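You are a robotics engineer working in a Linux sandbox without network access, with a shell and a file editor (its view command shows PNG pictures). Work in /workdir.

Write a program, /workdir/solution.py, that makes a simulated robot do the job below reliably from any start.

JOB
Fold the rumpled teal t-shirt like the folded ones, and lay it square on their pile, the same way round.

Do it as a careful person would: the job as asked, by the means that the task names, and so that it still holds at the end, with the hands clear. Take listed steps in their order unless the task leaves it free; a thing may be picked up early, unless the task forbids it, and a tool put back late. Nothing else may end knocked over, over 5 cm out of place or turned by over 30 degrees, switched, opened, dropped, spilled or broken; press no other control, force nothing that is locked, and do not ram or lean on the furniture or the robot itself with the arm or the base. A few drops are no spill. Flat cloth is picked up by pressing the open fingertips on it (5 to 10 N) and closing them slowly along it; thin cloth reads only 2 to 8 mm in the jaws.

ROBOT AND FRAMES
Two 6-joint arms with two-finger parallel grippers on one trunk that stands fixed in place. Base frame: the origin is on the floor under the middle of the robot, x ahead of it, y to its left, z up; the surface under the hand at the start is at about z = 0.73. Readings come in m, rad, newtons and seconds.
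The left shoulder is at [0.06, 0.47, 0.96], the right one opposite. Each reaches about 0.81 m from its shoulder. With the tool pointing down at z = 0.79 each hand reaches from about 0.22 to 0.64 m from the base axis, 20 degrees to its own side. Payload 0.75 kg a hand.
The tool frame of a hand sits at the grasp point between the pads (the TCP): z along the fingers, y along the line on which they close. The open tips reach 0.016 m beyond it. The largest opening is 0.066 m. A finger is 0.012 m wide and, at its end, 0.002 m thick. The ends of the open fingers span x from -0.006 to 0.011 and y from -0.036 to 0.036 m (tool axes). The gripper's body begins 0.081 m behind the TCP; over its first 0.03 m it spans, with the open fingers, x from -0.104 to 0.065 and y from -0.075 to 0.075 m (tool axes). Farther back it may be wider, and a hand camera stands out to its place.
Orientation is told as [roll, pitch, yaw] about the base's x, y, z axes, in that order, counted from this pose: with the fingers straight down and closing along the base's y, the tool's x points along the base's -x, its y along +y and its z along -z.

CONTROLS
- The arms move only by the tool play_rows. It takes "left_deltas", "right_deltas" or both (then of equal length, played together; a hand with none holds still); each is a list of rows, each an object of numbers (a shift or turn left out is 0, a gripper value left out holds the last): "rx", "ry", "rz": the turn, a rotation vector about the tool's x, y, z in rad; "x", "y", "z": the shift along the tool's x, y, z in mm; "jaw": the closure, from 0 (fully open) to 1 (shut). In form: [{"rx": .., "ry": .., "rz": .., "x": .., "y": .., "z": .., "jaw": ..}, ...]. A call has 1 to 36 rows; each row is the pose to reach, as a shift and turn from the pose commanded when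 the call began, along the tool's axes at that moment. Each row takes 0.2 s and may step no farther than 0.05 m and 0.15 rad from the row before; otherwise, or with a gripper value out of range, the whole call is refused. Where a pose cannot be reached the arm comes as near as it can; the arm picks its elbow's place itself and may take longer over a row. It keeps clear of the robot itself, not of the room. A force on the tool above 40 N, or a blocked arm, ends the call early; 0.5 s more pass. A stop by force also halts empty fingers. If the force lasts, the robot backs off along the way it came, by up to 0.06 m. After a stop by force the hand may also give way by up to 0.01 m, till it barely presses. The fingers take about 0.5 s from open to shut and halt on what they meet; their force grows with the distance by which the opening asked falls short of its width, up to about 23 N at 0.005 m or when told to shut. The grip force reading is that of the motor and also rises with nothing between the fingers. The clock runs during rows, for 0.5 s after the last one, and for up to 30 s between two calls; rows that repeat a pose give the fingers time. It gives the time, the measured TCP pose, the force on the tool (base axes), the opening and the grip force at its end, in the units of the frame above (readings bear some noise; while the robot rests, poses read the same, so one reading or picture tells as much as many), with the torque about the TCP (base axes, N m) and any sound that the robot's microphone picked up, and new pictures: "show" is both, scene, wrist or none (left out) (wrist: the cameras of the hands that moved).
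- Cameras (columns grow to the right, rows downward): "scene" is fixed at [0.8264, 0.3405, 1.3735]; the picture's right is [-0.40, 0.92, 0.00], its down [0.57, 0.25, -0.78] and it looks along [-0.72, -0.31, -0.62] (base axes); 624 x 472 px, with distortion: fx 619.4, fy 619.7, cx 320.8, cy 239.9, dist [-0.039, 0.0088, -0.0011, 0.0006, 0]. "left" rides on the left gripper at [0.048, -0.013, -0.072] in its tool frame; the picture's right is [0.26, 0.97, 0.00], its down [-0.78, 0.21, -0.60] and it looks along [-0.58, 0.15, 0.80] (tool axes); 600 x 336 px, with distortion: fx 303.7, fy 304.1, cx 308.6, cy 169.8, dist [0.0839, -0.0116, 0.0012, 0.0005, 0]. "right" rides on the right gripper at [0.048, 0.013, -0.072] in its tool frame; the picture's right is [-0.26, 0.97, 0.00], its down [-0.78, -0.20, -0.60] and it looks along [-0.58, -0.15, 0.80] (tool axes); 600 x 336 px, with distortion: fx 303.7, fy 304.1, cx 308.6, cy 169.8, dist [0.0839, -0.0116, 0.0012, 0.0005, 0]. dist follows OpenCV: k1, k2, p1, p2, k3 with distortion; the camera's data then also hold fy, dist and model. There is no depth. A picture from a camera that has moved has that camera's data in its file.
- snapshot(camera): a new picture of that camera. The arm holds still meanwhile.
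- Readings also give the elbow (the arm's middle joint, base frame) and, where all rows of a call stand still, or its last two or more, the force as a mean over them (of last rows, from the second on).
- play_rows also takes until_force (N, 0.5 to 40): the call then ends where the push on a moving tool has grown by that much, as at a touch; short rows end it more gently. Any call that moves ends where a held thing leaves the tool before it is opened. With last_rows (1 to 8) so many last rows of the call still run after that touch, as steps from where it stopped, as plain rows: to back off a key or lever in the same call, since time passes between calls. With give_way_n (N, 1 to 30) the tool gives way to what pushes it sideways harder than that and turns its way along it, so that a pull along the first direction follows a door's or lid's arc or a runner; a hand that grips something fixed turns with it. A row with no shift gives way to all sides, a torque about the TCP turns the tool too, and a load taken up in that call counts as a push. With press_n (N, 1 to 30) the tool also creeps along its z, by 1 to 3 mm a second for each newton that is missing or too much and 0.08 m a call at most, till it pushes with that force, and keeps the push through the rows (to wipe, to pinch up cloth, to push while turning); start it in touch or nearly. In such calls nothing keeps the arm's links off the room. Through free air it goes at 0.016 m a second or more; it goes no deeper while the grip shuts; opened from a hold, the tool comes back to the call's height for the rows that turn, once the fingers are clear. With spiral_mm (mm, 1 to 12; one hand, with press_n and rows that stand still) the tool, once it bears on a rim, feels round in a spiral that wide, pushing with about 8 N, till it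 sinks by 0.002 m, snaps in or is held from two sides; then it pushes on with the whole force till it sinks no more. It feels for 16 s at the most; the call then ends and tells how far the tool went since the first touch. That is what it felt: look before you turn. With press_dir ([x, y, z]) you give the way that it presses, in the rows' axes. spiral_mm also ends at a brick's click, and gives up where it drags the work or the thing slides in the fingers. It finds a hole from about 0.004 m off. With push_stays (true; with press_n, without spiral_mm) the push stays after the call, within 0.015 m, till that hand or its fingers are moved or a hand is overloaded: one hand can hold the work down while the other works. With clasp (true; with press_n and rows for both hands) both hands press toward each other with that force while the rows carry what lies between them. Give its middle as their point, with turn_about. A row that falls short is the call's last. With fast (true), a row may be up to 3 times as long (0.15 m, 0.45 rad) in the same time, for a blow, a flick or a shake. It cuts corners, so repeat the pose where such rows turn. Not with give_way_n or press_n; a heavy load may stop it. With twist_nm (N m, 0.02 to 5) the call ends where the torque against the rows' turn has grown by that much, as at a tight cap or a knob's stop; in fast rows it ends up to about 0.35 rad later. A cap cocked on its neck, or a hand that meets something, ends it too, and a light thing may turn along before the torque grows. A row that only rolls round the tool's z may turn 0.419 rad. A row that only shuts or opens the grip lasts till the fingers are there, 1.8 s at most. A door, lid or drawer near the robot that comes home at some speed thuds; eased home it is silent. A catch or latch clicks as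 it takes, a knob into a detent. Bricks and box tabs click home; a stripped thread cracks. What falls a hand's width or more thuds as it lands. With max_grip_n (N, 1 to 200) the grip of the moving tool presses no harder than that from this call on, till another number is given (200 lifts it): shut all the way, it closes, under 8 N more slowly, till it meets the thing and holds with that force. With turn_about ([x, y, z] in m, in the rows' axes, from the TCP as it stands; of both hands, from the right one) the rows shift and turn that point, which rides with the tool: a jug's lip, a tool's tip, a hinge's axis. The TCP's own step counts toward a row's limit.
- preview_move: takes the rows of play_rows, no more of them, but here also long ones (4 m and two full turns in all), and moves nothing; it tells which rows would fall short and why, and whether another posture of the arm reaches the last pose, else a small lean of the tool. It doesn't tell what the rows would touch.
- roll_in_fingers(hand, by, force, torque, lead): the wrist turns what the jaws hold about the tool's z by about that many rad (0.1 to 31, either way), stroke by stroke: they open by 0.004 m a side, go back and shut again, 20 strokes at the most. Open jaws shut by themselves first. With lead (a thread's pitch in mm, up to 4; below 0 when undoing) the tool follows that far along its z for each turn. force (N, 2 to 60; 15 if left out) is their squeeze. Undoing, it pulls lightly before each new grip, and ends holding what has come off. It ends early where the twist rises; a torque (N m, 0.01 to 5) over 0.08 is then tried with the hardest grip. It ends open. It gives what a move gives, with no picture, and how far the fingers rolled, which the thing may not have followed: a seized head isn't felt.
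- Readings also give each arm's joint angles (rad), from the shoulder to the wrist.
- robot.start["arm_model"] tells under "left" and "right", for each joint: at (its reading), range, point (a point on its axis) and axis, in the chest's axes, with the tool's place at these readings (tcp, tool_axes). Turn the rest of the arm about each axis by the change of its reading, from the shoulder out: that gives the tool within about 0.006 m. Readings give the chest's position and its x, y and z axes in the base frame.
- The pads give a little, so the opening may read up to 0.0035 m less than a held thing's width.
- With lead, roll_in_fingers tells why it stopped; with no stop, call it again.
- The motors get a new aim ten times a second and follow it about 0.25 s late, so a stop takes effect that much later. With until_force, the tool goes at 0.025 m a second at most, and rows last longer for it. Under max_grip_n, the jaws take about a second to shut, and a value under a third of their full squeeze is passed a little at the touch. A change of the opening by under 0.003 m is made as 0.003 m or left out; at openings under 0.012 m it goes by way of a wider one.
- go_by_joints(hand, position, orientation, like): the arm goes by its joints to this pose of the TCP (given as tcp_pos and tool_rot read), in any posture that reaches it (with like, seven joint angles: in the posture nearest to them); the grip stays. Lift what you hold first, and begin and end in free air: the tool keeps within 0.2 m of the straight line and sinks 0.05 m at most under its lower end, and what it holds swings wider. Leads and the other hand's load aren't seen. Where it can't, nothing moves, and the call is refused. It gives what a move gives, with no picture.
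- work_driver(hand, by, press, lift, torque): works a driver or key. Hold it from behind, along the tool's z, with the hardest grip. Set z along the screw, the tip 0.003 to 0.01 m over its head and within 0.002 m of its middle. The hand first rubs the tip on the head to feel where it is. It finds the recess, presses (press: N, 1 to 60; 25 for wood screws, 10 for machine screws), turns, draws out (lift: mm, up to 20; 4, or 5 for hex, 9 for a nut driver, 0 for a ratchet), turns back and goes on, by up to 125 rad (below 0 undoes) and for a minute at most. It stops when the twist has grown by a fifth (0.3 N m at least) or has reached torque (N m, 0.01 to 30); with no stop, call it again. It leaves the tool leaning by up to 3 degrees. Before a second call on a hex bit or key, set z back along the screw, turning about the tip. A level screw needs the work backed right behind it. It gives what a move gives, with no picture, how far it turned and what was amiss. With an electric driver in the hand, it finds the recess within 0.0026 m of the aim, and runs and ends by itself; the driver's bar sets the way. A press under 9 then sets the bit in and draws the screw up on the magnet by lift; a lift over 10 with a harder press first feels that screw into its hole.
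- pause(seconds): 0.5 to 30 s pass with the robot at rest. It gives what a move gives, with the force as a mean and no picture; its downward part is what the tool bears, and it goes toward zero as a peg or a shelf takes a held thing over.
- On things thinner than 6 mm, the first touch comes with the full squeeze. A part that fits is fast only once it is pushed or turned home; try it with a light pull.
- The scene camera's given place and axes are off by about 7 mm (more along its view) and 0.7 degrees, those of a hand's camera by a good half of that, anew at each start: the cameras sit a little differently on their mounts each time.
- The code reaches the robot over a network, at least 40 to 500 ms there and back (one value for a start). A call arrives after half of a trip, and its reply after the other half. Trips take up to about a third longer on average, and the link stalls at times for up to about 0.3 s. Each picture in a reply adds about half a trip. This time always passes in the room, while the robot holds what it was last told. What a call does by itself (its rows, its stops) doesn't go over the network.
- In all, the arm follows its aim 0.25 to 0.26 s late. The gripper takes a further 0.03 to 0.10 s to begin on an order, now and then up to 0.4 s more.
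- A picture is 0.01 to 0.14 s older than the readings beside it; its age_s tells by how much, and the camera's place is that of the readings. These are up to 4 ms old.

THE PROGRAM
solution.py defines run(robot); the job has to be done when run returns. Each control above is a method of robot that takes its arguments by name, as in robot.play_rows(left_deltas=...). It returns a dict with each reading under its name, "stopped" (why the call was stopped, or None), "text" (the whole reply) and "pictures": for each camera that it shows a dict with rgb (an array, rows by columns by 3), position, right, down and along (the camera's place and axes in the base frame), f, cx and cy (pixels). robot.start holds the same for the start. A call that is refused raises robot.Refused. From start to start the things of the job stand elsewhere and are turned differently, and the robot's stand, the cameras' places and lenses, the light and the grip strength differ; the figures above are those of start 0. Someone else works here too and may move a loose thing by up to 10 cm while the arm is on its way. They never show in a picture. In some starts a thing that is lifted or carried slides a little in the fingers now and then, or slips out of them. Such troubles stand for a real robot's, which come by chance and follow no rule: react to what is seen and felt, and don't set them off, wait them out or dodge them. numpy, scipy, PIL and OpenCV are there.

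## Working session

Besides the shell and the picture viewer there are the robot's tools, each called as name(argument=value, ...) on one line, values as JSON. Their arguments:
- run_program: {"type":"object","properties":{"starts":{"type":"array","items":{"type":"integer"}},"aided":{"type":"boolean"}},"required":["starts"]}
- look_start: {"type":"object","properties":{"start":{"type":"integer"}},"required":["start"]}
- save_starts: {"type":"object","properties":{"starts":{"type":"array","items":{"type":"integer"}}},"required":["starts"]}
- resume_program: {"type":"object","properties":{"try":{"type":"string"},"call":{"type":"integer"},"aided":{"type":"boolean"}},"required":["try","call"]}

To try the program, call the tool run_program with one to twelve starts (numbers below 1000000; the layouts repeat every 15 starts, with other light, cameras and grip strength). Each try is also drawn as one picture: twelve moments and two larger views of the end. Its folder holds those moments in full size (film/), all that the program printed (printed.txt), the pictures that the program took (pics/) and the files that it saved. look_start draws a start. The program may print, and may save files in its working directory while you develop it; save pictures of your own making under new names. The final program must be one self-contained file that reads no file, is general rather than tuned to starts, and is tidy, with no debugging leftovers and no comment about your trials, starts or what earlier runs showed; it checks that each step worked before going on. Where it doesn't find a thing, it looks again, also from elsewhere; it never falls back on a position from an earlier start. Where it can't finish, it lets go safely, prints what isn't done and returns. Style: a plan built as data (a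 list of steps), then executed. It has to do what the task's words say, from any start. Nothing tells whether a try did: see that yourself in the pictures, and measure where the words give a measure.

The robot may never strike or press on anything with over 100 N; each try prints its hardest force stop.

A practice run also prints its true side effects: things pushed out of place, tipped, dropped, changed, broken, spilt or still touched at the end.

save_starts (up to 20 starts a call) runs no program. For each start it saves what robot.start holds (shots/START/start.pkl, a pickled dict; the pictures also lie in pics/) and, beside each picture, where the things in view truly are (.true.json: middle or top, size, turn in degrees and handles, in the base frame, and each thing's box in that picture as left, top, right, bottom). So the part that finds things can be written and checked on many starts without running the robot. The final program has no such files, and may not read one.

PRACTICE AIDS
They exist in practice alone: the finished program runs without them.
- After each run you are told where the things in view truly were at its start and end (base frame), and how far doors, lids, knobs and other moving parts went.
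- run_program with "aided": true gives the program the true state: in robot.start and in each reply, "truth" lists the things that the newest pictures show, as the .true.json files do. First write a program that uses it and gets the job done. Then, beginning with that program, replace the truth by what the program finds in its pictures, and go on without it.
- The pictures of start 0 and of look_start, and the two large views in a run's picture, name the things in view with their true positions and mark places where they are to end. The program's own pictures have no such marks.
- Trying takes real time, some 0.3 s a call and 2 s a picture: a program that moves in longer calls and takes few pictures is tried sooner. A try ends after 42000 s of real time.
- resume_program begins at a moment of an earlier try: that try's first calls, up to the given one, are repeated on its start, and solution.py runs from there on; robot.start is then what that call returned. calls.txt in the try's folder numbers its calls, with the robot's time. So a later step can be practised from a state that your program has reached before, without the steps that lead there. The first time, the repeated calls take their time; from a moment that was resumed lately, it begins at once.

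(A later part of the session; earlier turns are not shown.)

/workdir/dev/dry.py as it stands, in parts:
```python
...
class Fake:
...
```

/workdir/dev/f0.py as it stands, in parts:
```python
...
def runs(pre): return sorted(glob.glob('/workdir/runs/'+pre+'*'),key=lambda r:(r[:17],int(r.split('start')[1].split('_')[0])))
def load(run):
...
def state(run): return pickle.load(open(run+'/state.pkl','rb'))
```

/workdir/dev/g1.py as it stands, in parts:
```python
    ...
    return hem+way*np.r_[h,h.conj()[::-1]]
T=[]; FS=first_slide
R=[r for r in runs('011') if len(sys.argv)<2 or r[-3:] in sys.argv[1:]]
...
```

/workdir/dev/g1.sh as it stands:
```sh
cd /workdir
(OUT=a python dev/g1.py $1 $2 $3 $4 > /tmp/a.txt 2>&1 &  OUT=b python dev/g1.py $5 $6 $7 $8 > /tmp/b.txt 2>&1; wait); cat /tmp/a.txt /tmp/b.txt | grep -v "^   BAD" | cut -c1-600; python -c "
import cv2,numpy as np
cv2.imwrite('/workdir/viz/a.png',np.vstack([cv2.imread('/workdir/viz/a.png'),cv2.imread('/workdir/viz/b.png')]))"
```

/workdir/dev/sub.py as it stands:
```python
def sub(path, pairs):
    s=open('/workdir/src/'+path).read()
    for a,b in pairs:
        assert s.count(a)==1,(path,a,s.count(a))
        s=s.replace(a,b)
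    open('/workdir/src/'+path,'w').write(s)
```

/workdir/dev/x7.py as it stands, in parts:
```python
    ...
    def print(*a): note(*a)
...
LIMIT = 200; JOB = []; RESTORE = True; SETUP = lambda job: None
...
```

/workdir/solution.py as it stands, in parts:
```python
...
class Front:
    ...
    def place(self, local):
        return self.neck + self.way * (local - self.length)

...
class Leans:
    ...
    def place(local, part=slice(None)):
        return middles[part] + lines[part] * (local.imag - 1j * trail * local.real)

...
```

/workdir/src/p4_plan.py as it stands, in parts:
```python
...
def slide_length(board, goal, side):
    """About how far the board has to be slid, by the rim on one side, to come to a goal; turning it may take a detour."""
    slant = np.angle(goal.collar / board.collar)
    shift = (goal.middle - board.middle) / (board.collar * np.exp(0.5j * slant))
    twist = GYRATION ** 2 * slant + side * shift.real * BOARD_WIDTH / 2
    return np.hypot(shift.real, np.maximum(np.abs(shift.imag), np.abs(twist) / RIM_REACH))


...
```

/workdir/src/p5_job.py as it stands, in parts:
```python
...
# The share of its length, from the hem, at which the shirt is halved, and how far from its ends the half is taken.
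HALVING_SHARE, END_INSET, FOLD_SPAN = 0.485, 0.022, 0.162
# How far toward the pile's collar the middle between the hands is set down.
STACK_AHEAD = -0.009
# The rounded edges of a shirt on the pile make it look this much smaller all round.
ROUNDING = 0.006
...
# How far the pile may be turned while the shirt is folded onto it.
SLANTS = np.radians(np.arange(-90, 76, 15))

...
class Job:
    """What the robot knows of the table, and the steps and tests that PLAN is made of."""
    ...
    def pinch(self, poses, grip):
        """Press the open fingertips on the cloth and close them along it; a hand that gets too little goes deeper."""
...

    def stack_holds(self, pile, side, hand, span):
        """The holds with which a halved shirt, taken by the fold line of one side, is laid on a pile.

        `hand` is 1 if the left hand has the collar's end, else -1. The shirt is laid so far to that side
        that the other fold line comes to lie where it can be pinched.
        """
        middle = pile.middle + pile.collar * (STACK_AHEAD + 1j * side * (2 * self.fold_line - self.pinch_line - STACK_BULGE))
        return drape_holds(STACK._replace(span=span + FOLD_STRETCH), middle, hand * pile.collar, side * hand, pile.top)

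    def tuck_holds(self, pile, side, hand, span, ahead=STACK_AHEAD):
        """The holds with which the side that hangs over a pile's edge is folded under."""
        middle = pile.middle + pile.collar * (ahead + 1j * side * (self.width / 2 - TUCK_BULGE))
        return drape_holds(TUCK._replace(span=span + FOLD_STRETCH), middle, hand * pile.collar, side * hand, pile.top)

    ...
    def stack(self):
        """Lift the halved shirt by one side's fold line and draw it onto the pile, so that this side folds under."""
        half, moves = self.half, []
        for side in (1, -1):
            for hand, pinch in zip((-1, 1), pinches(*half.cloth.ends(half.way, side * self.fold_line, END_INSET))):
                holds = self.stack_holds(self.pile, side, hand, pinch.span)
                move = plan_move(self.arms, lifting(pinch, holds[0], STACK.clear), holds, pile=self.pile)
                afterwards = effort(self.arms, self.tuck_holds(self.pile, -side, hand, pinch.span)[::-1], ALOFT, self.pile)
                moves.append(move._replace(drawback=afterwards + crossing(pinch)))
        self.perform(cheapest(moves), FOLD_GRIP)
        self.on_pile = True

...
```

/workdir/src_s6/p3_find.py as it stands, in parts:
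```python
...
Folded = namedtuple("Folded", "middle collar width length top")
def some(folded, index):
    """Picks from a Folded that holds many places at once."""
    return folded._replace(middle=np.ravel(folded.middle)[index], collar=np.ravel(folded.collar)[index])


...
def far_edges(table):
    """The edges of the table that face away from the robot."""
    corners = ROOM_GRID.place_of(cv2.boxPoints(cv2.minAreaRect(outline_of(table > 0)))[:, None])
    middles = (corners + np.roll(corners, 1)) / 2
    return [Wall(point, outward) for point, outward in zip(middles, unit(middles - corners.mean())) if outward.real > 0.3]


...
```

View /workdir/viz/a.png

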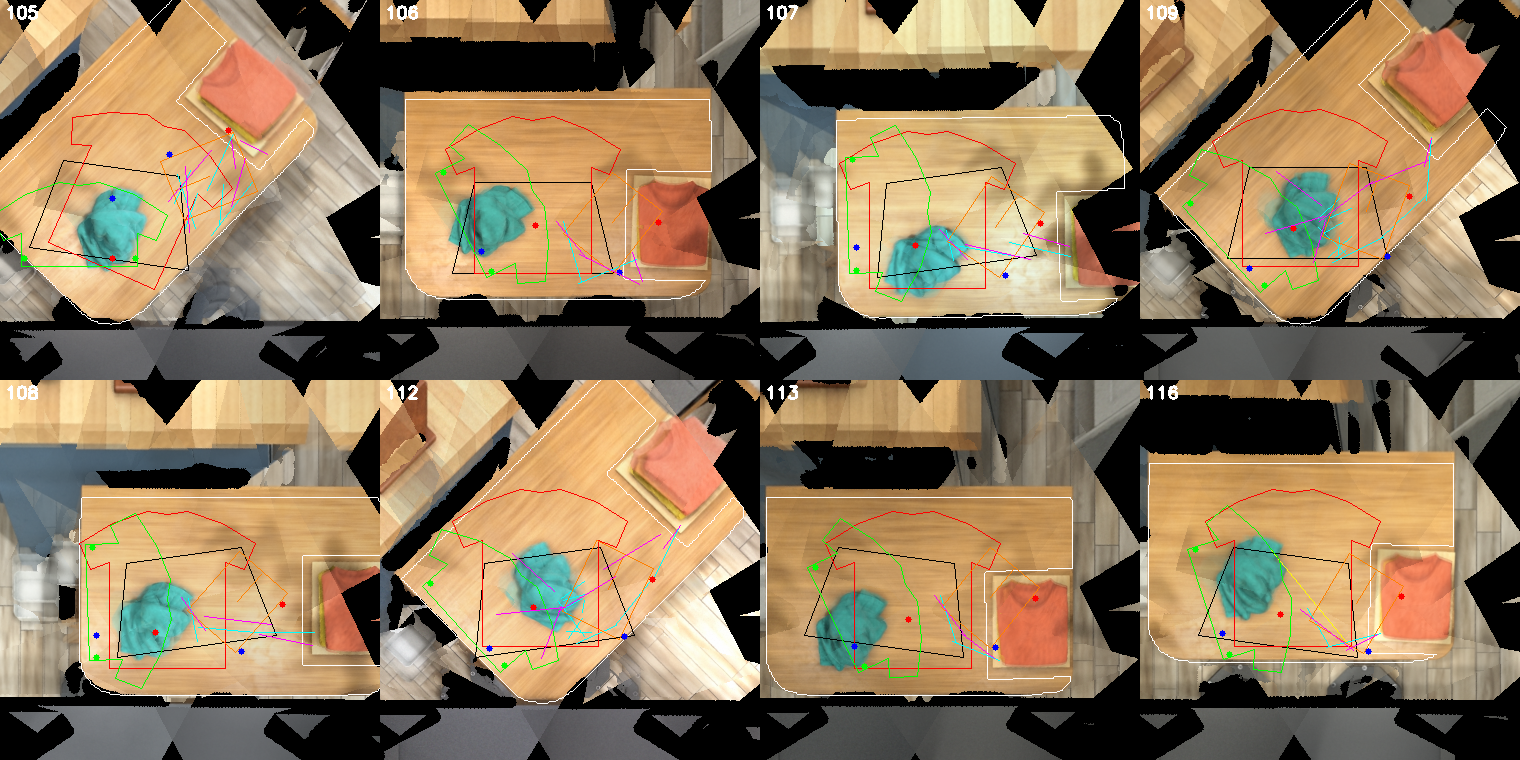

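```bash
cd /workdir; cat dev/g9.py | cut -c1-250
```

```text
exec(open('/workdir/dev/g1.py').read().split("T=[]")[0])
for r in [r for r in runs('011') if r[-3:] in sys.argv[1:]]:
    log,arms,views=load(r); S=state(r)
    f=Fake(globals(),log[0]); job=Job(f); job.table=S['table']; job.pile=job.home=H=Folded(*S['pile'])
    for a in job.arms: a.walls=far_edges(job.table)
    t0=time.time(); G,C=job.stations; print(r[-3:],time.time()-t0)
    print(' '.join('%.2f,%.2f/%.0f:%.0f,%.2f'%(m.real,m.imag,np.degrees(np.angle(c)),min(v[i] for v in C.values()),slide_length(H,some(G,i),1)) for i,(m,c) in enumerate(zip(G.middle,G.collar))))
```

```bash
cd /workdir; cat > dev/g10.py <<'E'
exec(open('/workdir/dev/g1.py').read().split("T=[]")[0])
for r in [r for r in runs('011') if r[-3:] in sys.argv[1:]]:
    log,arms,views=load(r); S=state(r)
    f=Fake(globals(),log[0]); job=Job(f); job.table=S['table']; job.pile=job.home=H=Folded(*S['pile'])
    for a in job.arms: a.walls=far_edges(job.table)
    G,C=job.stations; c=np.min(list(C.values()),0); print(r[-3:],np.round(H.middle,2),round(np.degrees(np.angle(H.collar))))
    for k in range(len(SLANTS)):
        s=slice(20*k,20*k+20); i=20*k+np.argmin(c[s])
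        print('   %.0f: best %.1f at %.2f,%.2f len %.2f | nearest %s'%(np.degrees(np.angle(G.collar[i])),c[i],G.middle[i].real,G.middle[i].imag,slide_length(H,some(G,i),1),' '.join('%.2f,%.2f:%.0f'%(G.middle[j].real,G.middle[j].imag,c[j]) for j in range(20*k,20*k+20,5))))
E
python dev/g10.py 105 109 112 106
```

```text
105 (0.77-0.24j) 50
   -40: best 0.7 at 0.47,-0.06 len 0.73 | nearest 0.55,-0.10:5 0.53,-0.08:4 0.49,-0.06:1 0.55,-0.06:11
   -25: best 1.2 at 0.43,-0.02 len 0.67 | nearest 0.51,-0.08:5 0.53,-0.10:13 0.45,-0.04:1 0.47,0.00:5
   -10: best 3.3 at 0.35,0.06 len 0.62 | nearest 0.47,-0.06:6 0.43,-0.02:4 0.39,0.02:3 0.37,0.06:5
   5: best 2.7 at 0.41,0.06 len 0.47 | nearest 0.41,0.00:5 0.41,0.04:4 0.45,0.08:9 0.37,0.04:7
   20: best 0.8 at 0.43,0.06 len 0.45 | nearest 0.47,0.04:4 0.43,0.00:4 0.43,0.02:4 0.45,0.08:1
   35: best 0.7 at 0.43,0.02 len 0.42 | nearest 0.49,0.02:4 0.47,0.02:4 0.43,0.00:2 0.45,0.04:1
   50: best 1.3 at 0.47,0.02 len 0.39 | nearest 0.51,0.00:5 0.49,0.00:4 0.55,0.06:4 0.51,0.04:4
   65: best 0.8 at 0.45,-0.04 len 0.37 | nearest 0.51,-0.02:2 0.51,0.00:2 0.53,-0.02:7 0.47,-0.02:1
   80: best 0.7 at 0.47,-0.06 len 0.35 | nearest 0.53,-0.04:2 0.51,-0.04:1 0.55,-0.02:4 0.55,0.02:1
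   95: best 0.8 at 0.49,-0.08 len 0.32 | nearest 0.55,-0.08:3 0.57,-0.04:3 0.59,-0.02:4 0.51,-0.06:1
   110: best 0.9 at 0.53,-0.06 len 0.42 | nearest 0.57,-0.10:3 0.53,-0.12:1 0.57,-0.12:9 0.51,-0.10:1
   125: best 0.7 at 0.49,-0.06 len 0.52 | nearest 0.55,-0.10:3 0.55,-0.08:4 0.55,-0.06:4 0.49,-0.08:1
106 (0.42-0.36j) -2
   -92: best 0.6 at 0.39,-0.18 len 0.56 | nearest 0.37,-0.24:2 0.35,-0.22:1 0.43,-0.20:3 0.43,-0.18:2
   -77: best 0.7 at 0.41,-0.18 len 0.46 | nearest 0.39,-0.24:3 0.41,-0.24:6 0.37,-0.26:9 0.45,-0.22:5
   -62: best 0.5 at 0.43,-0.16 len 0.37 | nearest 0.39,-0.22:2 0.43,-0.20:1 0.41,-0.18:1 0.37,-0.18:1
   -47: best 0.6 at 0.43,-0.16 len 0.28 | nearest 0.43,-0.22:2 0.45,-0.22:5 0.41,-0.18:1 0.39,-0.24:11
   -32: best 0.9 at 0.43,-0.16 len 0.20 | nearest 0.43,-0.20:5 0.43,-0.16:1 0.43,-0.14:2 0.45,-0.14:4
   -17: best 1.2 at 0.45,-0.06 len 0.30 | nearest 0.43,-0.16:3 0.45,-0.16:10 0.43,-0.08:2 0.35,-0.10:5
   -2: best 3.4 at 0.35,-0.02 len 0.35 | nearest 0.41,-0.14:8 0.39,-0.12:14 0.35,-0.04:4 0.35,-0.02:3
   13: best 0.4 at 0.37,0.02 len 0.39 | nearest 0.35,-0.06:3 0.39,-0.04:5 0.41,-0.02:5 0.37,-0.10:18
   28: best 1.2 at 0.45,0.04 len 0.40 | nearest 0.43,-0.04:6 0.47,0.00:4 0.45,0.02:4 0.39,-0.08:19
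   43: best 0.7 at 0.45,0.02 len 0.40 | nearest 0.43,-0.06:8 0.43,-0.02:4 0.47,-0.02:5 0.39,-0.08:15
   58: best 1.2 at 0.39,-0.06 len 0.39 | nearest 0.39,-0.14:6 0.39,-0.10:2 0.39,-0.08:1 0.39,-0.06:1
   73: best 0.6 at 0.37,-0.12 len 0.43 | nearest 0.37,-0.18:3 0.39,-0.18:7 0.41,-0.14:2 0.37,-0.12:1
109 (0.8-0.36j) 46
   -44: best 0.8 at 0.49,-0.10 len 0.76 | nearest 0.53,-0.12:2 0.51,-0.10:1 0.45,-0.18:1 0.45,-0.16:1
   -29: best 0.8 at 0.45,-0.08 len 0.70 | nearest 0.49,-0.10:2 0.49,-0.12:6 0.43,-0.16:2 0.51,-0.06:4
   -14: best 1.6 at 0.43,-0.04 len 0.59 | nearest 0.43,-0.16:7 0.41,-0.14:5 0.43,-0.06:2 0.41,-0.08:5
   1: best 3.4 at 0.35,-0.04 len 0.56 | nearest 0.41,-0.14:12 0.43,-0.02:9 0.41,0.00:7 0.35,-0.08:8
   16: best 2.5 at 0.43,0.04 len 0.54 | nearest 0.43,0.00:4 0.43,0.02:4 0.43,0.04:3 0.41,0.02:4
   31: best 0.6 at 0.45,0.06 len 0.54 | nearest 0.45,-0.02:4 0.49,0.02:6 0.43,0.00:4 0.45,0.06:1
   46: best 0.7 at 0.45,0.02 len 0.51 | nearest 0.49,0.00:4 0.45,-0.02:3 0.47,0.00:4 0.43,-0.02:2
   61: best 1.6 at 0.43,-0.06 len 0.47 | nearest 0.47,-0.06:3 0.45,-0.06:2 0.43,-0.08:2 0.43,-0.06:2
   76: best 0.7 at 0.45,-0.08 len 0.44 | nearest 0.47,-0.10:2 0.51,-0.06:4 0.55,-0.02:4 0.47,-0.06:1
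   91: best 0.7 at 0.45,-0.14 len 0.41 | nearest 0.49,-0.12:1 0.49,-0.14:4 0.53,-0.06:1 0.45,-0.14:1
   106: best 1.0 at 0.49,-0.14 len 0.42 | nearest 0.55,-0.12:3 0.57,-0.10:5 0.55,-0.08:1 0.47,-0.16:1
   121: best 0.8 at 0.47,-0.14 len 0.53 | nearest 0.53,-0.12:2 0.51,-0.14:3 0.53,-0.08:1 0.47,-0.14:1
112 (0.77-0.38j) 48
   -42: best 0.6 at 0.43,-0.16 len 0.80 | nearest 0.51,-0.12:1 0.55,-0.10:4 0.55,-0.08:4 0.51,-0.08:1
   -28: best 0.9 at 0.47,-0.08 len 0.63 | nearest 0.49,-0.10:2 0.47,-0.12:4 0.49,-0.12:7 0.53,-0.10:10
   -12: best 1.6 at 0.43,-0.06 len 0.55 | nearest 0.43,-0.16:8 0.45,-0.06:3 0.45,-0.10:9 0.47,-0.10:14
   3: best 3.4 at 0.37,-0.02 len 0.54 | nearest 0.39,-0.12:11 0.43,-0.04:11 0.43,-0.02:11 0.37,-0.04:8
   18: best 1.9 at 0.43,0.04 len 0.54 | nearest 0.43,0.00:4 0.37,-0.06:5 0.43,-0.02:9 0.37,-0.04:5
   32: best 0.8 at 0.43,0.04 len 0.54 | nearest 0.45,-0.02:4 0.45,0.00:4 0.45,0.02:3 0.43,0.04:1
   48: best 0.8 at 0.45,0.02 len 0.51 | nearest 0.45,-0.06:6 0.43,-0.04:3 0.47,0.00:2 0.47,0.02:1
   63: best 1.6 at 0.45,-0.04 len 0.47 | nearest 0.49,-0.04:2 0.45,-0.10:6 0.41,-0.12:4 0.51,0.00:2
   78: best 0.7 at 0.47,-0.06 len 0.44 | nearest 0.49,-0.08:2 0.47,-0.12:5 0.49,-0.06:1 0.53,-0.04:4
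   92: best 0.7 at 0.45,-0.14 len 0.40 | nearest 0.51,-0.12:3 0.47,-0.16:3 0.45,-0.16:2 0.45,-0.14:1
   108: best 1.0 at 0.49,-0.14 len 0.46 | nearest 0.55,-0.12:3 0.49,-0.16:1 0.53,-0.10:1 0.49,-0.18:6
   123: best 0.8 at 0.45,-0.14 len 0.57 | nearest 0.53,-0.12:2 0.51,-0.14:5 0.49,-0.12:1 0.45,-0.16:1
```

```bash
cd /workdir; grep -q "environ.get('SL')" dev/g1.py || sed -i "s/^T=\[\]; FS=first_slide/T=[]; FS=first_slide\nif os.environ.get('SL'): SLANTS=np.radians(eval(os.environ['SL']))/" dev/g1.py
(SL="[30,45,60,75]" OUT=a python dev/g1.py 109 112 > /tmp/a.txt 2>&1 &  SL="[-60,-45,-30,-15,0,15]" OUT=b python dev/g1.py 109 112 > /tmp/b.txt 2>&1; wait); cat /tmp/a.txt /tmp/b.txt | grep -v "^   BAD" | cut -c1-600; python -c "
import cv2,numpy as np
cv2.imwrite('/workdir/viz/a.png',np.hstack([cv2.imread('/workdir/viz/a.png')[:,:760],cv2.imread('/workdir/viz/b.png')[:,:760]]))"
```

```text
109 eff 1.0  1.4+7 (4s)  2.0+0 (6s)  3.4+52 (10s)
     <3549 0.48,-0.18 106> [Dr2 0.65,-0.28 44] <1361 0.48,-0.18 106> [Dr2 0.54,-0.26 72] <279 0.48,-0.18 106> [Pr1 0.62,-0.28 89] <475 0.48,-0.18 106> [Dr1 0.54,-0.25 99] <147 0.48,-0.18 106> [Dr1 0.49,-0.20 101] clear 0.027  24.4+3 (2s)   BAD row left 10 [ 0.551 -0.106  0.822] [-0.87  1.18  0.74  0.02  0.16  0.52] 0.584
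  3.3+0 (0s)
     [Pr1 0.61,-0.23 78] [Pr1 0.71,-0.34 66] [Pr2 0.77,-0.38 60] [Dr1 0.76,-0.31 42] [Pr2 0.79,-0.35 44] home True 0.005  bad 5 t 345 mem 259
112 eff 5.2  5.8+8 (3s)  1.6+0 (5s)  23.5+29 (13s)
     <3474 0.46,-0.18 108> [Dr2 0.64,-0.29 54] <1148 0.46,-0.18 108> [Dr2 0.54,-0.24 80] <155 0.46,-0.18 108> [Pr1 0.60,-0.25 95] <262 0.46,-0.18 108> [Dr1 0.46,-0.19 100] clear 0.031  2.9+1 (1s)  1.0+0 (1s)
     [Pr1 0.57,-0.19 75] [Pr2 0.65,-0.29 61] [Pr2 0.74,-0.40 53] [Dr1 0.77,-0.38 46] home True 0.004  bad 0 t 312 mem 279
109 eff 1.0  1.4+7 (4s)  2.0+0 (6s)  2.0+18 (13s)
     <3697 0.42,-0.14 -14> [Dr1 0.64,-0.34 43] <1961 0.42,-0.14 -14> [Dr1 0.52,-0.27 25] <685 0.42,-0.14 -14> [Dr1 0.43,-0.16 8] <41 0.42,-0.14 -14> [Pr3 0.44,-0.20 2] <71 0.42,-0.14 -14> [Dl1 0.42,-0.14 -5] clear 0.042  3.1+1 (1s)  2.9+0 (0s)
     [Dl1 0.49,-0.00 -7] [Pl1 0.54,-0.13 10] [Pr2 0.65,-0.23 22] [Pr1 0.77,-0.31 40] [Pr1 0.79,-0.34 45] home True 0.008  bad 0 t 326 mem 287
112 eff 5.2  5.8+8 (3s)  1.6+0 (5s)  4.0+17 (15s)
     <3637 0.42,-0.14 -12> [Dr1 0.62,-0.36 41] <1966 0.42,-0.14 -12> [Dr1 0.52,-0.27 21] <609 0.42,-0.14 -12> [Dr1 0.42,-0.18 11] <64 0.42,-0.14 -12> [Dr2 0.44,-0.17 5] <48 0.42,-0.14 -12> [Pr2 0.46,-0.22 1] <102 0.42,-0.14 -12> [Dl2 0.42,-0.14 -8] clear 0.047  2.0+2 (1s)  1.4+0 (0s)
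     [Dl2 0.51,-0.03 -13] [Pl2 0.54,-0.16 6] [Pr2 0.63,-0.27 24] [Pr1 0.73,-0.36 42] [Pr1 0.78,-0.37 47] home True 0.011  bad 0 t 337 mem 307
```

View /workdir/viz/a.png

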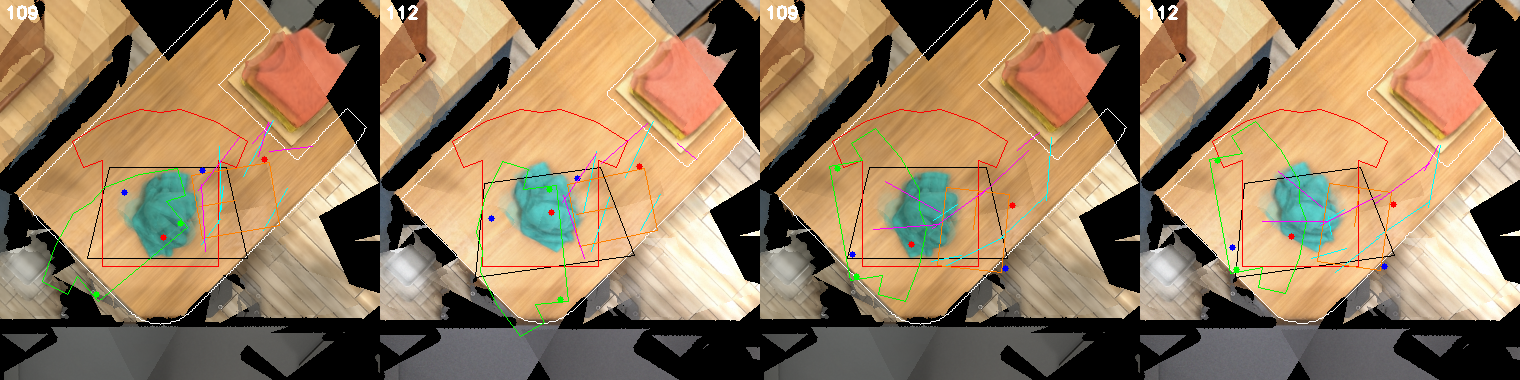

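```bash
cd /workdir; sed -i 's/SLANTS = np.radians(np.arange(-90, 76, 15))/SLANTS = np.radians(np.arange(-60, 76, 15))/' src/p5_job.py; for s in 115 110; do echo == $s; cut -c1-330 runs/030_start$s/notes.txt | tail -32; done; ls runs/030_start115
```

```text
== 115
  [23] 47min A 0.133 hem flat L 0.436 hw 0.147 0.162 bow 0.001 emb 0.000 over -0.001
halve
    cost 0.8+5.4 [0.49-0.02j 0.43+0.22j] [88. 18.]
    grip [0.0053, 0.005]
    held [0.003, 0.0042]
  [32] 73min A 0.071 hem half L 0.229 hw 0.158 0.165 bow 0.001 emb 0.002 over -0.002
draw_pile
    pile (0.476-0.413j) -3 b[0.484, -0.407]-94 o[0.479, -0.411]-93
    [36] slide (-0.067+0.098j) (-0.084+0.145j) -> (0.4-0.272j) -5
    pile (0.402-0.284j) -6 b[0.409, -0.276]-99 o[0.404, -0.283]-96
    [44] slide (-0.1+0.099j) (0.052+0.16j) -> (0.418-0.164j) -29
    pile (0.399-0.162j) -30 b[0.409, -0.155]-127 o[0.398, -0.163]-120
  [56] 81min A 0.070 half L 0.228 hw 0.166 0.159 bow 0.002 emb 0.010 over -0.002
stack
    cost 3.2+0.3 [0.37+0.11j 0.34-0.24j] [108. 150.]
    grip [0.0065, 0.0062]
    held [0.0046, 0.0058]
  [66] 94min A 0.048 pkg 0.213x0.256 out 0.009 off (-0.012+0.012j) 1.61
tuck
    cost 0.3+0.0 [0.41-0.1j  0.42-0.09j] [150. 150.]
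    grip [0.0043, 0.0046]
    held [0.0038, 0.0044]
  [78] 109min A 0.040 pkg 0.194x0.217 out 0.006 off (-0.006-0.001j) 0.04
return_pile
    pile (0.401-0.161j) -30 b[0.409, -0.155]-127 o[0.398, -0.163]-120
    [82] slide (-0.1+0.1j) (0.006-0.168j) -> (0.377-0.276j) -7
    pile (0.384-0.268j) 0 b[0.392, -0.253]-100 o[0.386, -0.268]-90
    [92] slide (-0.067+0.1j) (0.094-0.139j) -> (0.473-0.401j) 0
    pile (0.476-0.4j) 1 b[0.487, -0.386]-100 o[0.481, -0.401]-89
  [102] 122min A 0.038 pkg 0.190x0.209 out 0.004 off (-0.008-0.002j) 0.04
TIME
{'centre': [0.461, -0.402, 0.793], 'corners': [[0.358, -0.316, 0.801], [0.372, -0.491, 0.811], [0.576, -0.493, 0.798], [0.562, -0.307, 0.786]], 'top_z': 0.822, 'neck': [0.575, -0.399, 0.781]} b[0.487, -0.386]-100 o[0.481, -0.401]-89
== 110
    held [0.0023, 0.0023]
  [23] 43min A 0.139 hem flat L 0.436 hw 0.159 0.156 bow 0.000 emb 0.006 over -0.001
halve
    cost 0.8+6.7 [0.42-0.02j 0.43+0.18j] [90.  2.]
    grip [0.0057, 0.0035]
    held [0.0023, 0.0032]
  [33] 71min A 0.072 hem half L 0.226 hw 0.162 0.161 bow 0.002 emb 0.002 over -0.001
draw_pile
    pile (0.384-0.512j) 2 b[0.383, -0.508]-89 o[0.378, -0.513]-88
    [37] slide (-0.1+0.099j) (0.006+0.168j) -> (0.35-0.379j) -16
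    pile (0.327-0.395j) -27 b[0.326, -0.395]-118 o[0.319, -0.397]-117
    [47] slide (-0.033+0.099j) (-0.014+0.132j) -> (0.363-0.276j) -31
    pile (0.357-0.281j) -33 b[0.36, -0.283]-125 o[0.353, -0.285]-124
    [55] slide (-0.1+0.099j) (0.042+0.047j) -> (0.386-0.27j) -43
    pile (0.387-0.266j) -41 b[0.388, -0.262]-132 o[0.38, -0.27]-130
    [65] slide (-0.1+0.1j) (-0.005-0.045j) -> (0.374-0.291j) -35
    pile (0.377-0.282j) -27 b[0.381, -0.268]-126 o[0.371, -0.285]-118
    [75] slide (-0.1+0.1j) (0.058+0.12j) -> (0.428-0.214j) -47
    pile (0.429-0.213j) -43 b[0.437, -0.195]-141 o[0.422, -0.216]-132
  [87] 86min A 0.072 half L 0.225 hw 0.168 0.155 bow 0.002 emb 0.008 over -0.001
stack
    cost 1.2+0.6 [0.34+0.09j 0.36-0.28j] [ 92. 138.]
    grip [0.0059, 0.007]
    held [0.0039, 0.0065]
  [97] 99min A 0.046 pkg 0.233x0.219 out 0.013 off (-0.004-0.003j) 0.04
tuck
    cost 0.4+0.0 [0.46-0.16j 0.47-0.15j] [138. 138.]
    grip [0.0081, 0.0081]
    held [0.0043, 0.0051]
  [108] 121min A 0.040 pkg 0.191x0.221 out 0.005 off (-0.001-0.004j) 0.06
TIME
{'centre': [0.409, -0.21, 0.792], 'corners': [[0.281, -0.231, 0.789], [0.436, -0.346, 0.799], [0.552, -0.206, 0.792], [0.389, -0.076, 0.797]], 'top_z': 0.813, 'neck': [0.497, -0.284, 0.781]} b[0.437, -0.195]-141 o[0.422, -0.217]-132
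calls.txt
film
film.png
log.pkl
notes.txt
pics
printed.txt
solution.py
state.pkl
trace.txt
```

```bash
cd /workdir; sed -n 140,300p src/p3_find.py
```

```text
    for view in views:
        seen, pale, cloth = view.chart(grid, BOARD_Z, view.shade + view.blueness, view.orange | view.teal)
        bare = morph(seen & (cloth < 0.5), cv2.MORPH_ERODE, 1)
        down, across = np.gradient(blur(pale, 0.8))
        rises, count = rises + bare * (down + 1j * across) / np.hypot(np.hypot(down, across), 0.04), count + bare
    rises = rises / (count + 0.5)
    corners = corners_of(Folded(0, 1, BOARD_WIDTH, BOARD_LENGTH, BOARD_Z))
    edges, inwards = np.linspace(corners, np.roll(corners, 1), 32)[1:-1], 1j * unit(np.roll(corners, 1) - corners)
    middles = Grid(pile.middle - 0.056 - 0.056j, pile.middle + 0.056 + 0.056j, 0.002).points.ravel()
    fits = []
    for collar in pile.collar * np.exp(1j * np.radians(np.arange(-20, 21))):
        support = (grid.sample(rises, middles[:, None, None] + collar * edges) / (collar * inwards)).real.mean(1)
        best = np.argmax(support.sum(1))
        fits.append((support[best], Folded(middles[best], collar, BOARD_WIDTH, BOARD_LENGTH, BOARD_Z)))
    support, board = max(fits, key=lambda fit: fit[0].sum())
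    return board if min(support[::2].max(), support[1::2].max()) > 0.2 else None


class Cloth:
    """The teal shirt as it lies: its outline, and the print if that shows."""

    def __init__(self, views, z=CLOTH_Z):
        grid, self.z = CLOTH_GRID, z
        teal, yellow, shade, count = mosaic(views, grid, z, "teal", "yellow", "shade")
        body = morph(teal > 0.7, cv2.MORPH_OPEN, 1)
        emblem = (yellow > 0.5) & morph(body, cv2.MORPH_CLOSE, 22)
        contour = outline_of(morph(body | emblem | (teal + yellow > 0.7) & morph(emblem, cv2.MORPH_DILATE, 2),
                                   cv2.MORPH_CLOSE, 1))
        self.mask = filled(contour, grid.shape)
        self.area = self.mask.sum() * grid.cell ** 2
        self.whole = self.area > 0.008 and (count[morph(self.mask, cv2.MORPH_DILATE, 3)] == 0).sum() < 25
        if self.area == 0:
            return
        self.middle = grid.points[self.mask].mean()
        self.depth = grid.depth(self.mask)
        self.outline = evenly(grid.place_of(contour))
        self.plain = plain = morph(self.mask & ~morph(emblem, cv2.MORPH_DILATE, 2), cv2.MORPH_ERODE, 2)
        self.creases = plain * (blur(shade * plain, 3) / (blur(plain, 3) + 1e-3)
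                                - blur(shade * plain, 0.7) / (blur(plain, 0.7) + 1e-3))
        disc = morph(emblem & self.mask, cv2.MORPH_OPEN, 8)
        self.emblem = grid.points[disc].mean() if disc.sum() * grid.cell ** 2 > 0.0012 else None

    def inside(self, points):
        return CLOTH_GRID.sample(self.depth, points)

    def has_moved(self, views):
        """Whether these views show bare table where the cloth lay."""
        wood, yellow, _ = mosaic(views, CLOTH_GRID, self.z, "wood", "yellow")
        return morph((wood > 0.8) & (yellow < 0.2) & (self.depth > 0.01) & self.plain, cv2.MORPH_OPEN, 3).sum() > 80

    def tips(self, inset):
        """Two points just inside the ends of the cloth's longest extent."""
        spans = np.abs(self.outline[:, None] - self.outline)
        cells = CLOTH_GRID.points[self.mask]
        return [tip + inset * unit(cells[np.abs(cells - tip) < 0.04].mean() - tip)
                for tip in self.outline[list(np.unravel_index(spans.argmax(), spans.shape))]]

    def corners(self, span=15):
        """Indices of the outline's outward corners, and the angles it turns by there."""
        line = self.outline
        bend = np.angle((np.roll(line, -span) - line) / (line - np.roll(line, span)))
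        peak = np.max([np.roll(bend, k) for k in range(-span // 2, span // 2 + 1)], 0)
        found = np.flatnonzero((bend == peak) & (bend > 0.7))
        return found, bend[found]

    def hem(self):
        """The stretch of the outline, corner to corner, that is the hem; None if it does not show."""
        line, best = self.outline, (1.0, None)
        corners, _ = self.corners()
        for first in corners:
            for last in corners:
                edge = np.roll(line, -first)[:(last - first) % len(line) + 1]
                chord = edge[-1] - edge[0]
                if not -0.045 < abs(chord) - HEM_WIDTH < 0.03:
                    continue
                way = unit(chord)
                bow = np.abs(((edge - edge[0]) / way).imag).max()
                behind = edge[0] + chord * np.linspace(0.1, 0.9, 17)[:, None] + 1j * way * np.linspace(0.025, 0.12, 8)
                sides = [np.roll(line, -index)[step * 25] - line[index] for index, step in ((first, -1), (last, 1))]
                skew = max(abs(np.angle(side / (1j * way))) for side in sides)
                stitches = CLOTH_GRID.sample(self.creases, edge[10:-10, None] + 1j * way * np.arange(0.012, 0.03, 0.001))
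                doubt = (((abs(chord) - HEM_WIDTH) / 0.06) ** 2 + (bow / 0.04) ** 2 + (skew / 0.9) ** 2
                         + 5 * (self.inside(behind) < 0).mean() + 0.5 * (stitches.mean(0).max() < 0.008))
                if doubt < best[0]:
                    best = (doubt, edge)
        return best[1]

    def reach(self, points, way, limit=0.4):
        """How far the cloth goes on from each of these points in one direction."""
        steps = np.arange(0, limit, 0.001)
        outside = self.inside(np.asarray(points)[..., None] + np.asarray(way)[..., None] * steps) < 0
        return np.where(outside.any(-1), steps[outside.argmax(-1)], limit)

    def ends(self, way, offset, inset):
        """The points just inside the ends of a halved shirt, on a line beside its print, at which it has all layers."""
        start, depth = self.emblem + 1j * way * offset, self.reach(self.emblem, -way)
        below, above = self.reach(start, np.array([-way, way]))
        below = np.clip(below, depth - 0.01, depth + 0.01)
        above = min(above, NECK_TO_PRINT - SHOULDER_DROP, SHIRT_LENGTH + 0.01 - NECK_TO_PRINT - depth - below)
        return start + way * np.array([inset - below, above - inset])

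    def folded(self, top):
        """The shirt's box where it lies folded with the print on top, else None."""
        middle, way, width, length = fit_rectangle(self.outline)
        if self.emblem is None or length > 0.3 or self.area < 0.8 * width * length:
            return None
        way = max((way * 1j ** k for k in range(4)), key=lambda way: ((middle - self.emblem) / way).real)
        local = (self.outline - middle) / way
        crest, neck = np.percentile(local.real, 8), local.real[np.abs(local.imag) < 0.07].max()
        right, left = np.percentile(local.imag, (8, 92))
        return Folded(middle + way * complex(crest + neck, right + left) / 2, way, left - right, neck - crest, top)

    def neck(self, way):
        """The middle of the neck opening, from the collar's seam that curves roughly this way from the print."""
        rise, aside, tilt, curve = (part.ravel() for part in np.meshgrid(
            np.arange(-0.024, 0.017, 0.002), np.arange(-0.05, 0.0505, 0.002), np.linspace(-0.36, 0.36, 7), (13, 17, 21)))
        across, axis = np.linspace(-0.046, 0.046, 31)[:, None], way * np.exp(1j * tilt)
        lowest = self.emblem + way * (NECK_TO_PRINT - NECK_DEPTH + rise + 1j * aside)
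        seam = np.clip(CLOTH_GRID.sample(self.creases, lowest + axis * (curve * across ** 2 + 1j * across)), -0.03, 0.06)
        best = np.argmax(seam.mean(0) - 3 * aside ** 2 - 0.03 * tilt ** 2)
        return lowest[best] + way * self.reach(lowest[best] + 1j * way * np.linspace(-0.065, 0.065, 27), way, 0.075).max()

    def front(self, length):
        """The shirt's frame where it lies face up, spread out and about so long, else None."""
        if self.emblem is None:
            return None
        ways = np.exp(1j * np.radians(np.arange(0, 360, 2.0)))[:, None]
        starts = self.emblem + 1j * ways * np.linspace(-0.05, 0.05, 11)
        above, below = self.reach(starts, ways), self.reach(starts, -ways)
        misfit = np.abs(above - NECK_TO_PRINT).mean(1) + np.abs(below - length + NECK_TO_PRINT).mean(1) + 3 * below.std(1)
        if misfit.min() > 0.08:
            return None
        front = Front(self, self.neck(ways[misfit.argmin(), 0]), ways[misfit.argmin(), 0])
        return front if -0.04 < front.length - length < 0.03 and min(map(front.half_width, (1, -1))) > 0.125 else None


class Front:
    """A shirt lying face up, whole or halved. Its frame has the lower edge at 0, x toward the neck and y to the left."""

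    def __init__(self, cloth, neck, way):
        across = np.linspace(-0.11, 0.11, 23)
        for _ in range(3):
            depths = NECK_TO_PRINT + cloth.reach(neck + way * (1j * across - NECK_TO_PRINT), -way)
            slant, self.length = np.polyfit(across, depths, 1)
            way = way * unit(1 + 1j * slant)
        self.cloth, self.neck, self.way, self.bow = cloth, neck, way, np.abs(depths - self.length).max()

    def place(self, local):
        return self.neck + self.way * (local - self.length)

    def half_width(self, side):
        """How far one side lies from the neck's line, just below the sleeve."""
        rows = self.length - np.linspace(0.185, 0.21, 6)
        return np.median(self.cloth.reach(self.place(np.maximum(rows, 0.02)), side * 1j * self.way))
```

```bash
cd /workdir; cat > /tmp/e.py <<'E'
exec(open('/workdir/dev/sub.py').read())
sub('p5_job.py',[
('HALVING_SHARE, END_INSET, FOLD_SPAN = 0.485, 0.022, 0.162','HALVING_SHARE, END_INSET, FOLD_SPAN = 0.48, 0.022, 0.162'),
('''# How far toward the pile's collar the middle between the hands is set down.
STACK_AHEAD = -0.009
''','''# The folds draw the shirt's collar in, so it is set down this far toward the pile's collar.
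STACK_AHEAD = 0.006
'''),
('def stack_holds(self, pile, side, hand, span):','def stack_holds(self, pile, side, hand, span, ahead=0.0):'),
('pile.collar * (STACK_AHEAD + 1j * side * (2 *','pile.collar * (ahead + 1j * side * (2 *'),
('span, ahead=STACK_AHEAD):','span, ahead=0.0):'),
('''                holds = self.stack_holds(self.pile, side, hand, pinch.span)
''','''                ahead = ((pinch.middle - half.place(half.length / 2)) / half.way).real + STACK_AHEAD
                holds = self.stack_holds(self.pile, side, hand, pinch.span, ahead)
'''),
])
E
python /tmp/e.py
cat > dev/y.py <<'E'
RESTORE = False; LIMIT = 175
def vary(): pass
E
bash dev/g1.sh 105 106 107 109 108 112 113 116 | cut -c1-420; bash dev/mk.sh x7.py y.py; python -c "exec(open('solution.py').read())"
```

```text
105 eff 2.2  2.9+5 (4s)  2.0+0 (6s)  0.6+13 (21s)
     <1943 0.54,-0.14 110> [Dr2 0.62,-0.17 48] <533 0.54,-0.14 110> [Pr1 0.73,-0.21 73] <883 0.54,-0.14 110> [Dr2 0.61,-0.12 73] <141 0.54,-0.12 125> [Pr1 0.70,-0.13 96] <287 0.54,-0.14 110> [Dr2 0.60,-0.17 111] <62 0.54,-0.14 110> [Dr1 0.55,-0.14 110] clear 0.039  9.3+1 (1s)  2.4+0 (1s)
     [Pr1 0.69,-0.18 94] [Dr1 0.61,-0.16 73] [Pr2 0.72,-0.26 71] [Dr1 0.71,-0.19 44] [Pr2 0.76,-0.23 51] home True 0.003  bad 0 t 352 mem 363
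106 eff 0.4  0.7+0 (3s)  1.1+0 (6s)  0.9+4 (20s)
     <614 0.44,-0.16 -32> [Dr1 0.41,-0.23 -14] <51 0.44,-0.16 -32> [Dl2 0.44,-0.16 -27] clear 0.045  4.5+2 (1s)  0.4+0 (0s)
     [Pl2 0.43,-0.23 -16] [Pr1 0.43,-0.35 1] home True 0.005  bad 0 t 218 mem 385
107 eff 0.1  0.3+0 (3s)  1.1+0 (6s)  1.0+7 (22s)
     <1984 0.42,-0.20 -57> [Dr1 0.33,-0.37 -15] <490 0.42,-0.20 -57> [Dr1 0.33,-0.25 -24] <85 0.42,-0.20 -57> [Dr1 0.37,-0.26 -36] <48 0.42,-0.20 -57> [Dl2 0.39,-0.24 -41] <14 0.42,-0.20 -57> [Dl2 0.41,-0.21 -48] <1 0.42,-0.20 -57> clear 0.030  1.1+0 (1s)  0.3+0 (0s)
     [Pl2 0.36,-0.27 -33] [Pr1 0.35,-0.38 -15] [Pr1 0.37,-0.50 2] home True 0.008  bad 0 t 268 mem 387
109 eff 1.0  1.4+7 (3s)  2.0+0 (6s)  2.5+20 (23s)
     <3732 0.40,-0.12 -14> [Dr1 0.64,-0.34 43] <1987 0.40,-0.12 -14> [Dr1 0.52,-0.27 25] <684 0.40,-0.12 -14> [Dr1 0.43,-0.16 8] <43 0.42,-0.14 -14> [Pr2 0.44,-0.19 6] <73 0.42,-0.14 -14> [Dl1 0.42,-0.13 -2] <1 0.42,-0.14 -14> clear 0.055  2.9+7 (1s)  3.9+0 (0s)
     [Dl1 0.49,-0.01 -7] [Pl2 0.54,-0.14 11] [Pr2 0.65,-0.24 22] [Pr1 0.78,-0.31 36] [Pr1 0.79,-0.35 44] home True 0.004  bad 0 t 326 mem 392
108 eff 0.0  0.4+0 (4s)  1.1+0 (5s)  1.0+8 (20s)
     <2088 0.44,-0.20 -45> [Dr1 0.35,-0.37 1] <659 0.44,-0.20 -45> [Dr1 0.37,-0.25 -18] <73 0.44,-0.20 -45> [Dl1 0.38,-0.21 -26] <11 0.46,-0.20 -45> [Dr2 0.41,-0.24 -32] <23 0.44,-0.20 -45> [Dl2 0.44,-0.22 -40] clear 0.034  1.5+0 (1s)  0.5+0 (1s)
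     [Pl2 0.40,-0.26 -26] [Pr1 0.42,-0.41 -15] [Pr1 0.41,-0.51 1] home True 0.009  bad 0 t 269 mem 361
112 eff 5.2  5.8+8 (3s)  1.6+0 (6s)  4.9+20 (23s)
     <3663 0.42,-0.14 -12> [Dr1 0.62,-0.36 41] <1995 0.42,-0.14 -12> [Dr1 0.52,-0.27 21] <613 0.42,-0.14 -12> [Dr1 0.44,-0.17 6] <47 0.42,-0.14 -12> [Pr3 0.47,-0.23 0] <153 0.42,-0.14 -12> [Dr2 0.41,-0.14 -6] clear 0.048  2.6+2 (1s)  2.9+0 (0s)
     [Dl1 0.49,-0.03 -11] [Pl1 0.53,-0.15 7] [Pr2 0.61,-0.27 26] [Pr1 0.73,-0.32 35] [Pr1 0.78,-0.37 47] home True 0.006  bad 0 t 326 mem 384
113 eff 2.3  2.7+0 (3s)  1.1+0 (5s)  0.6+4 (20s)
     <349 0.46,-0.18 -43> [Dr1 0.36,-0.18 -13] <14 0.46,-0.18 -43> [Dl2 0.46,-0.18 -41] clear 0.031  8.4+1 (1s)  0.5+0 (0s)
     [Pl2 0.42,-0.23 -22] [Pr2 0.39,-0.31 -0] home True 0.015  bad 0 t 202 mem 388
116 eff 91.1  0.6+4 (0s)  0.2+0 (3s)  1.3+0 (5s)  0.9+4 (20s)
     <398 0.44,-0.16 -32> [Dr1 0.39,-0.19 -13] <16 0.44,-0.16 -32> [Dl1 0.44,-0.16 -32] clear 0.038  5.1+1 (1s)  0.4+0 (0s)
     [Pl2 0.40,-0.25 -5] [Pr1 0.43,-0.31 -1] home True 0.009  bad 0 t 240 mem 393
```

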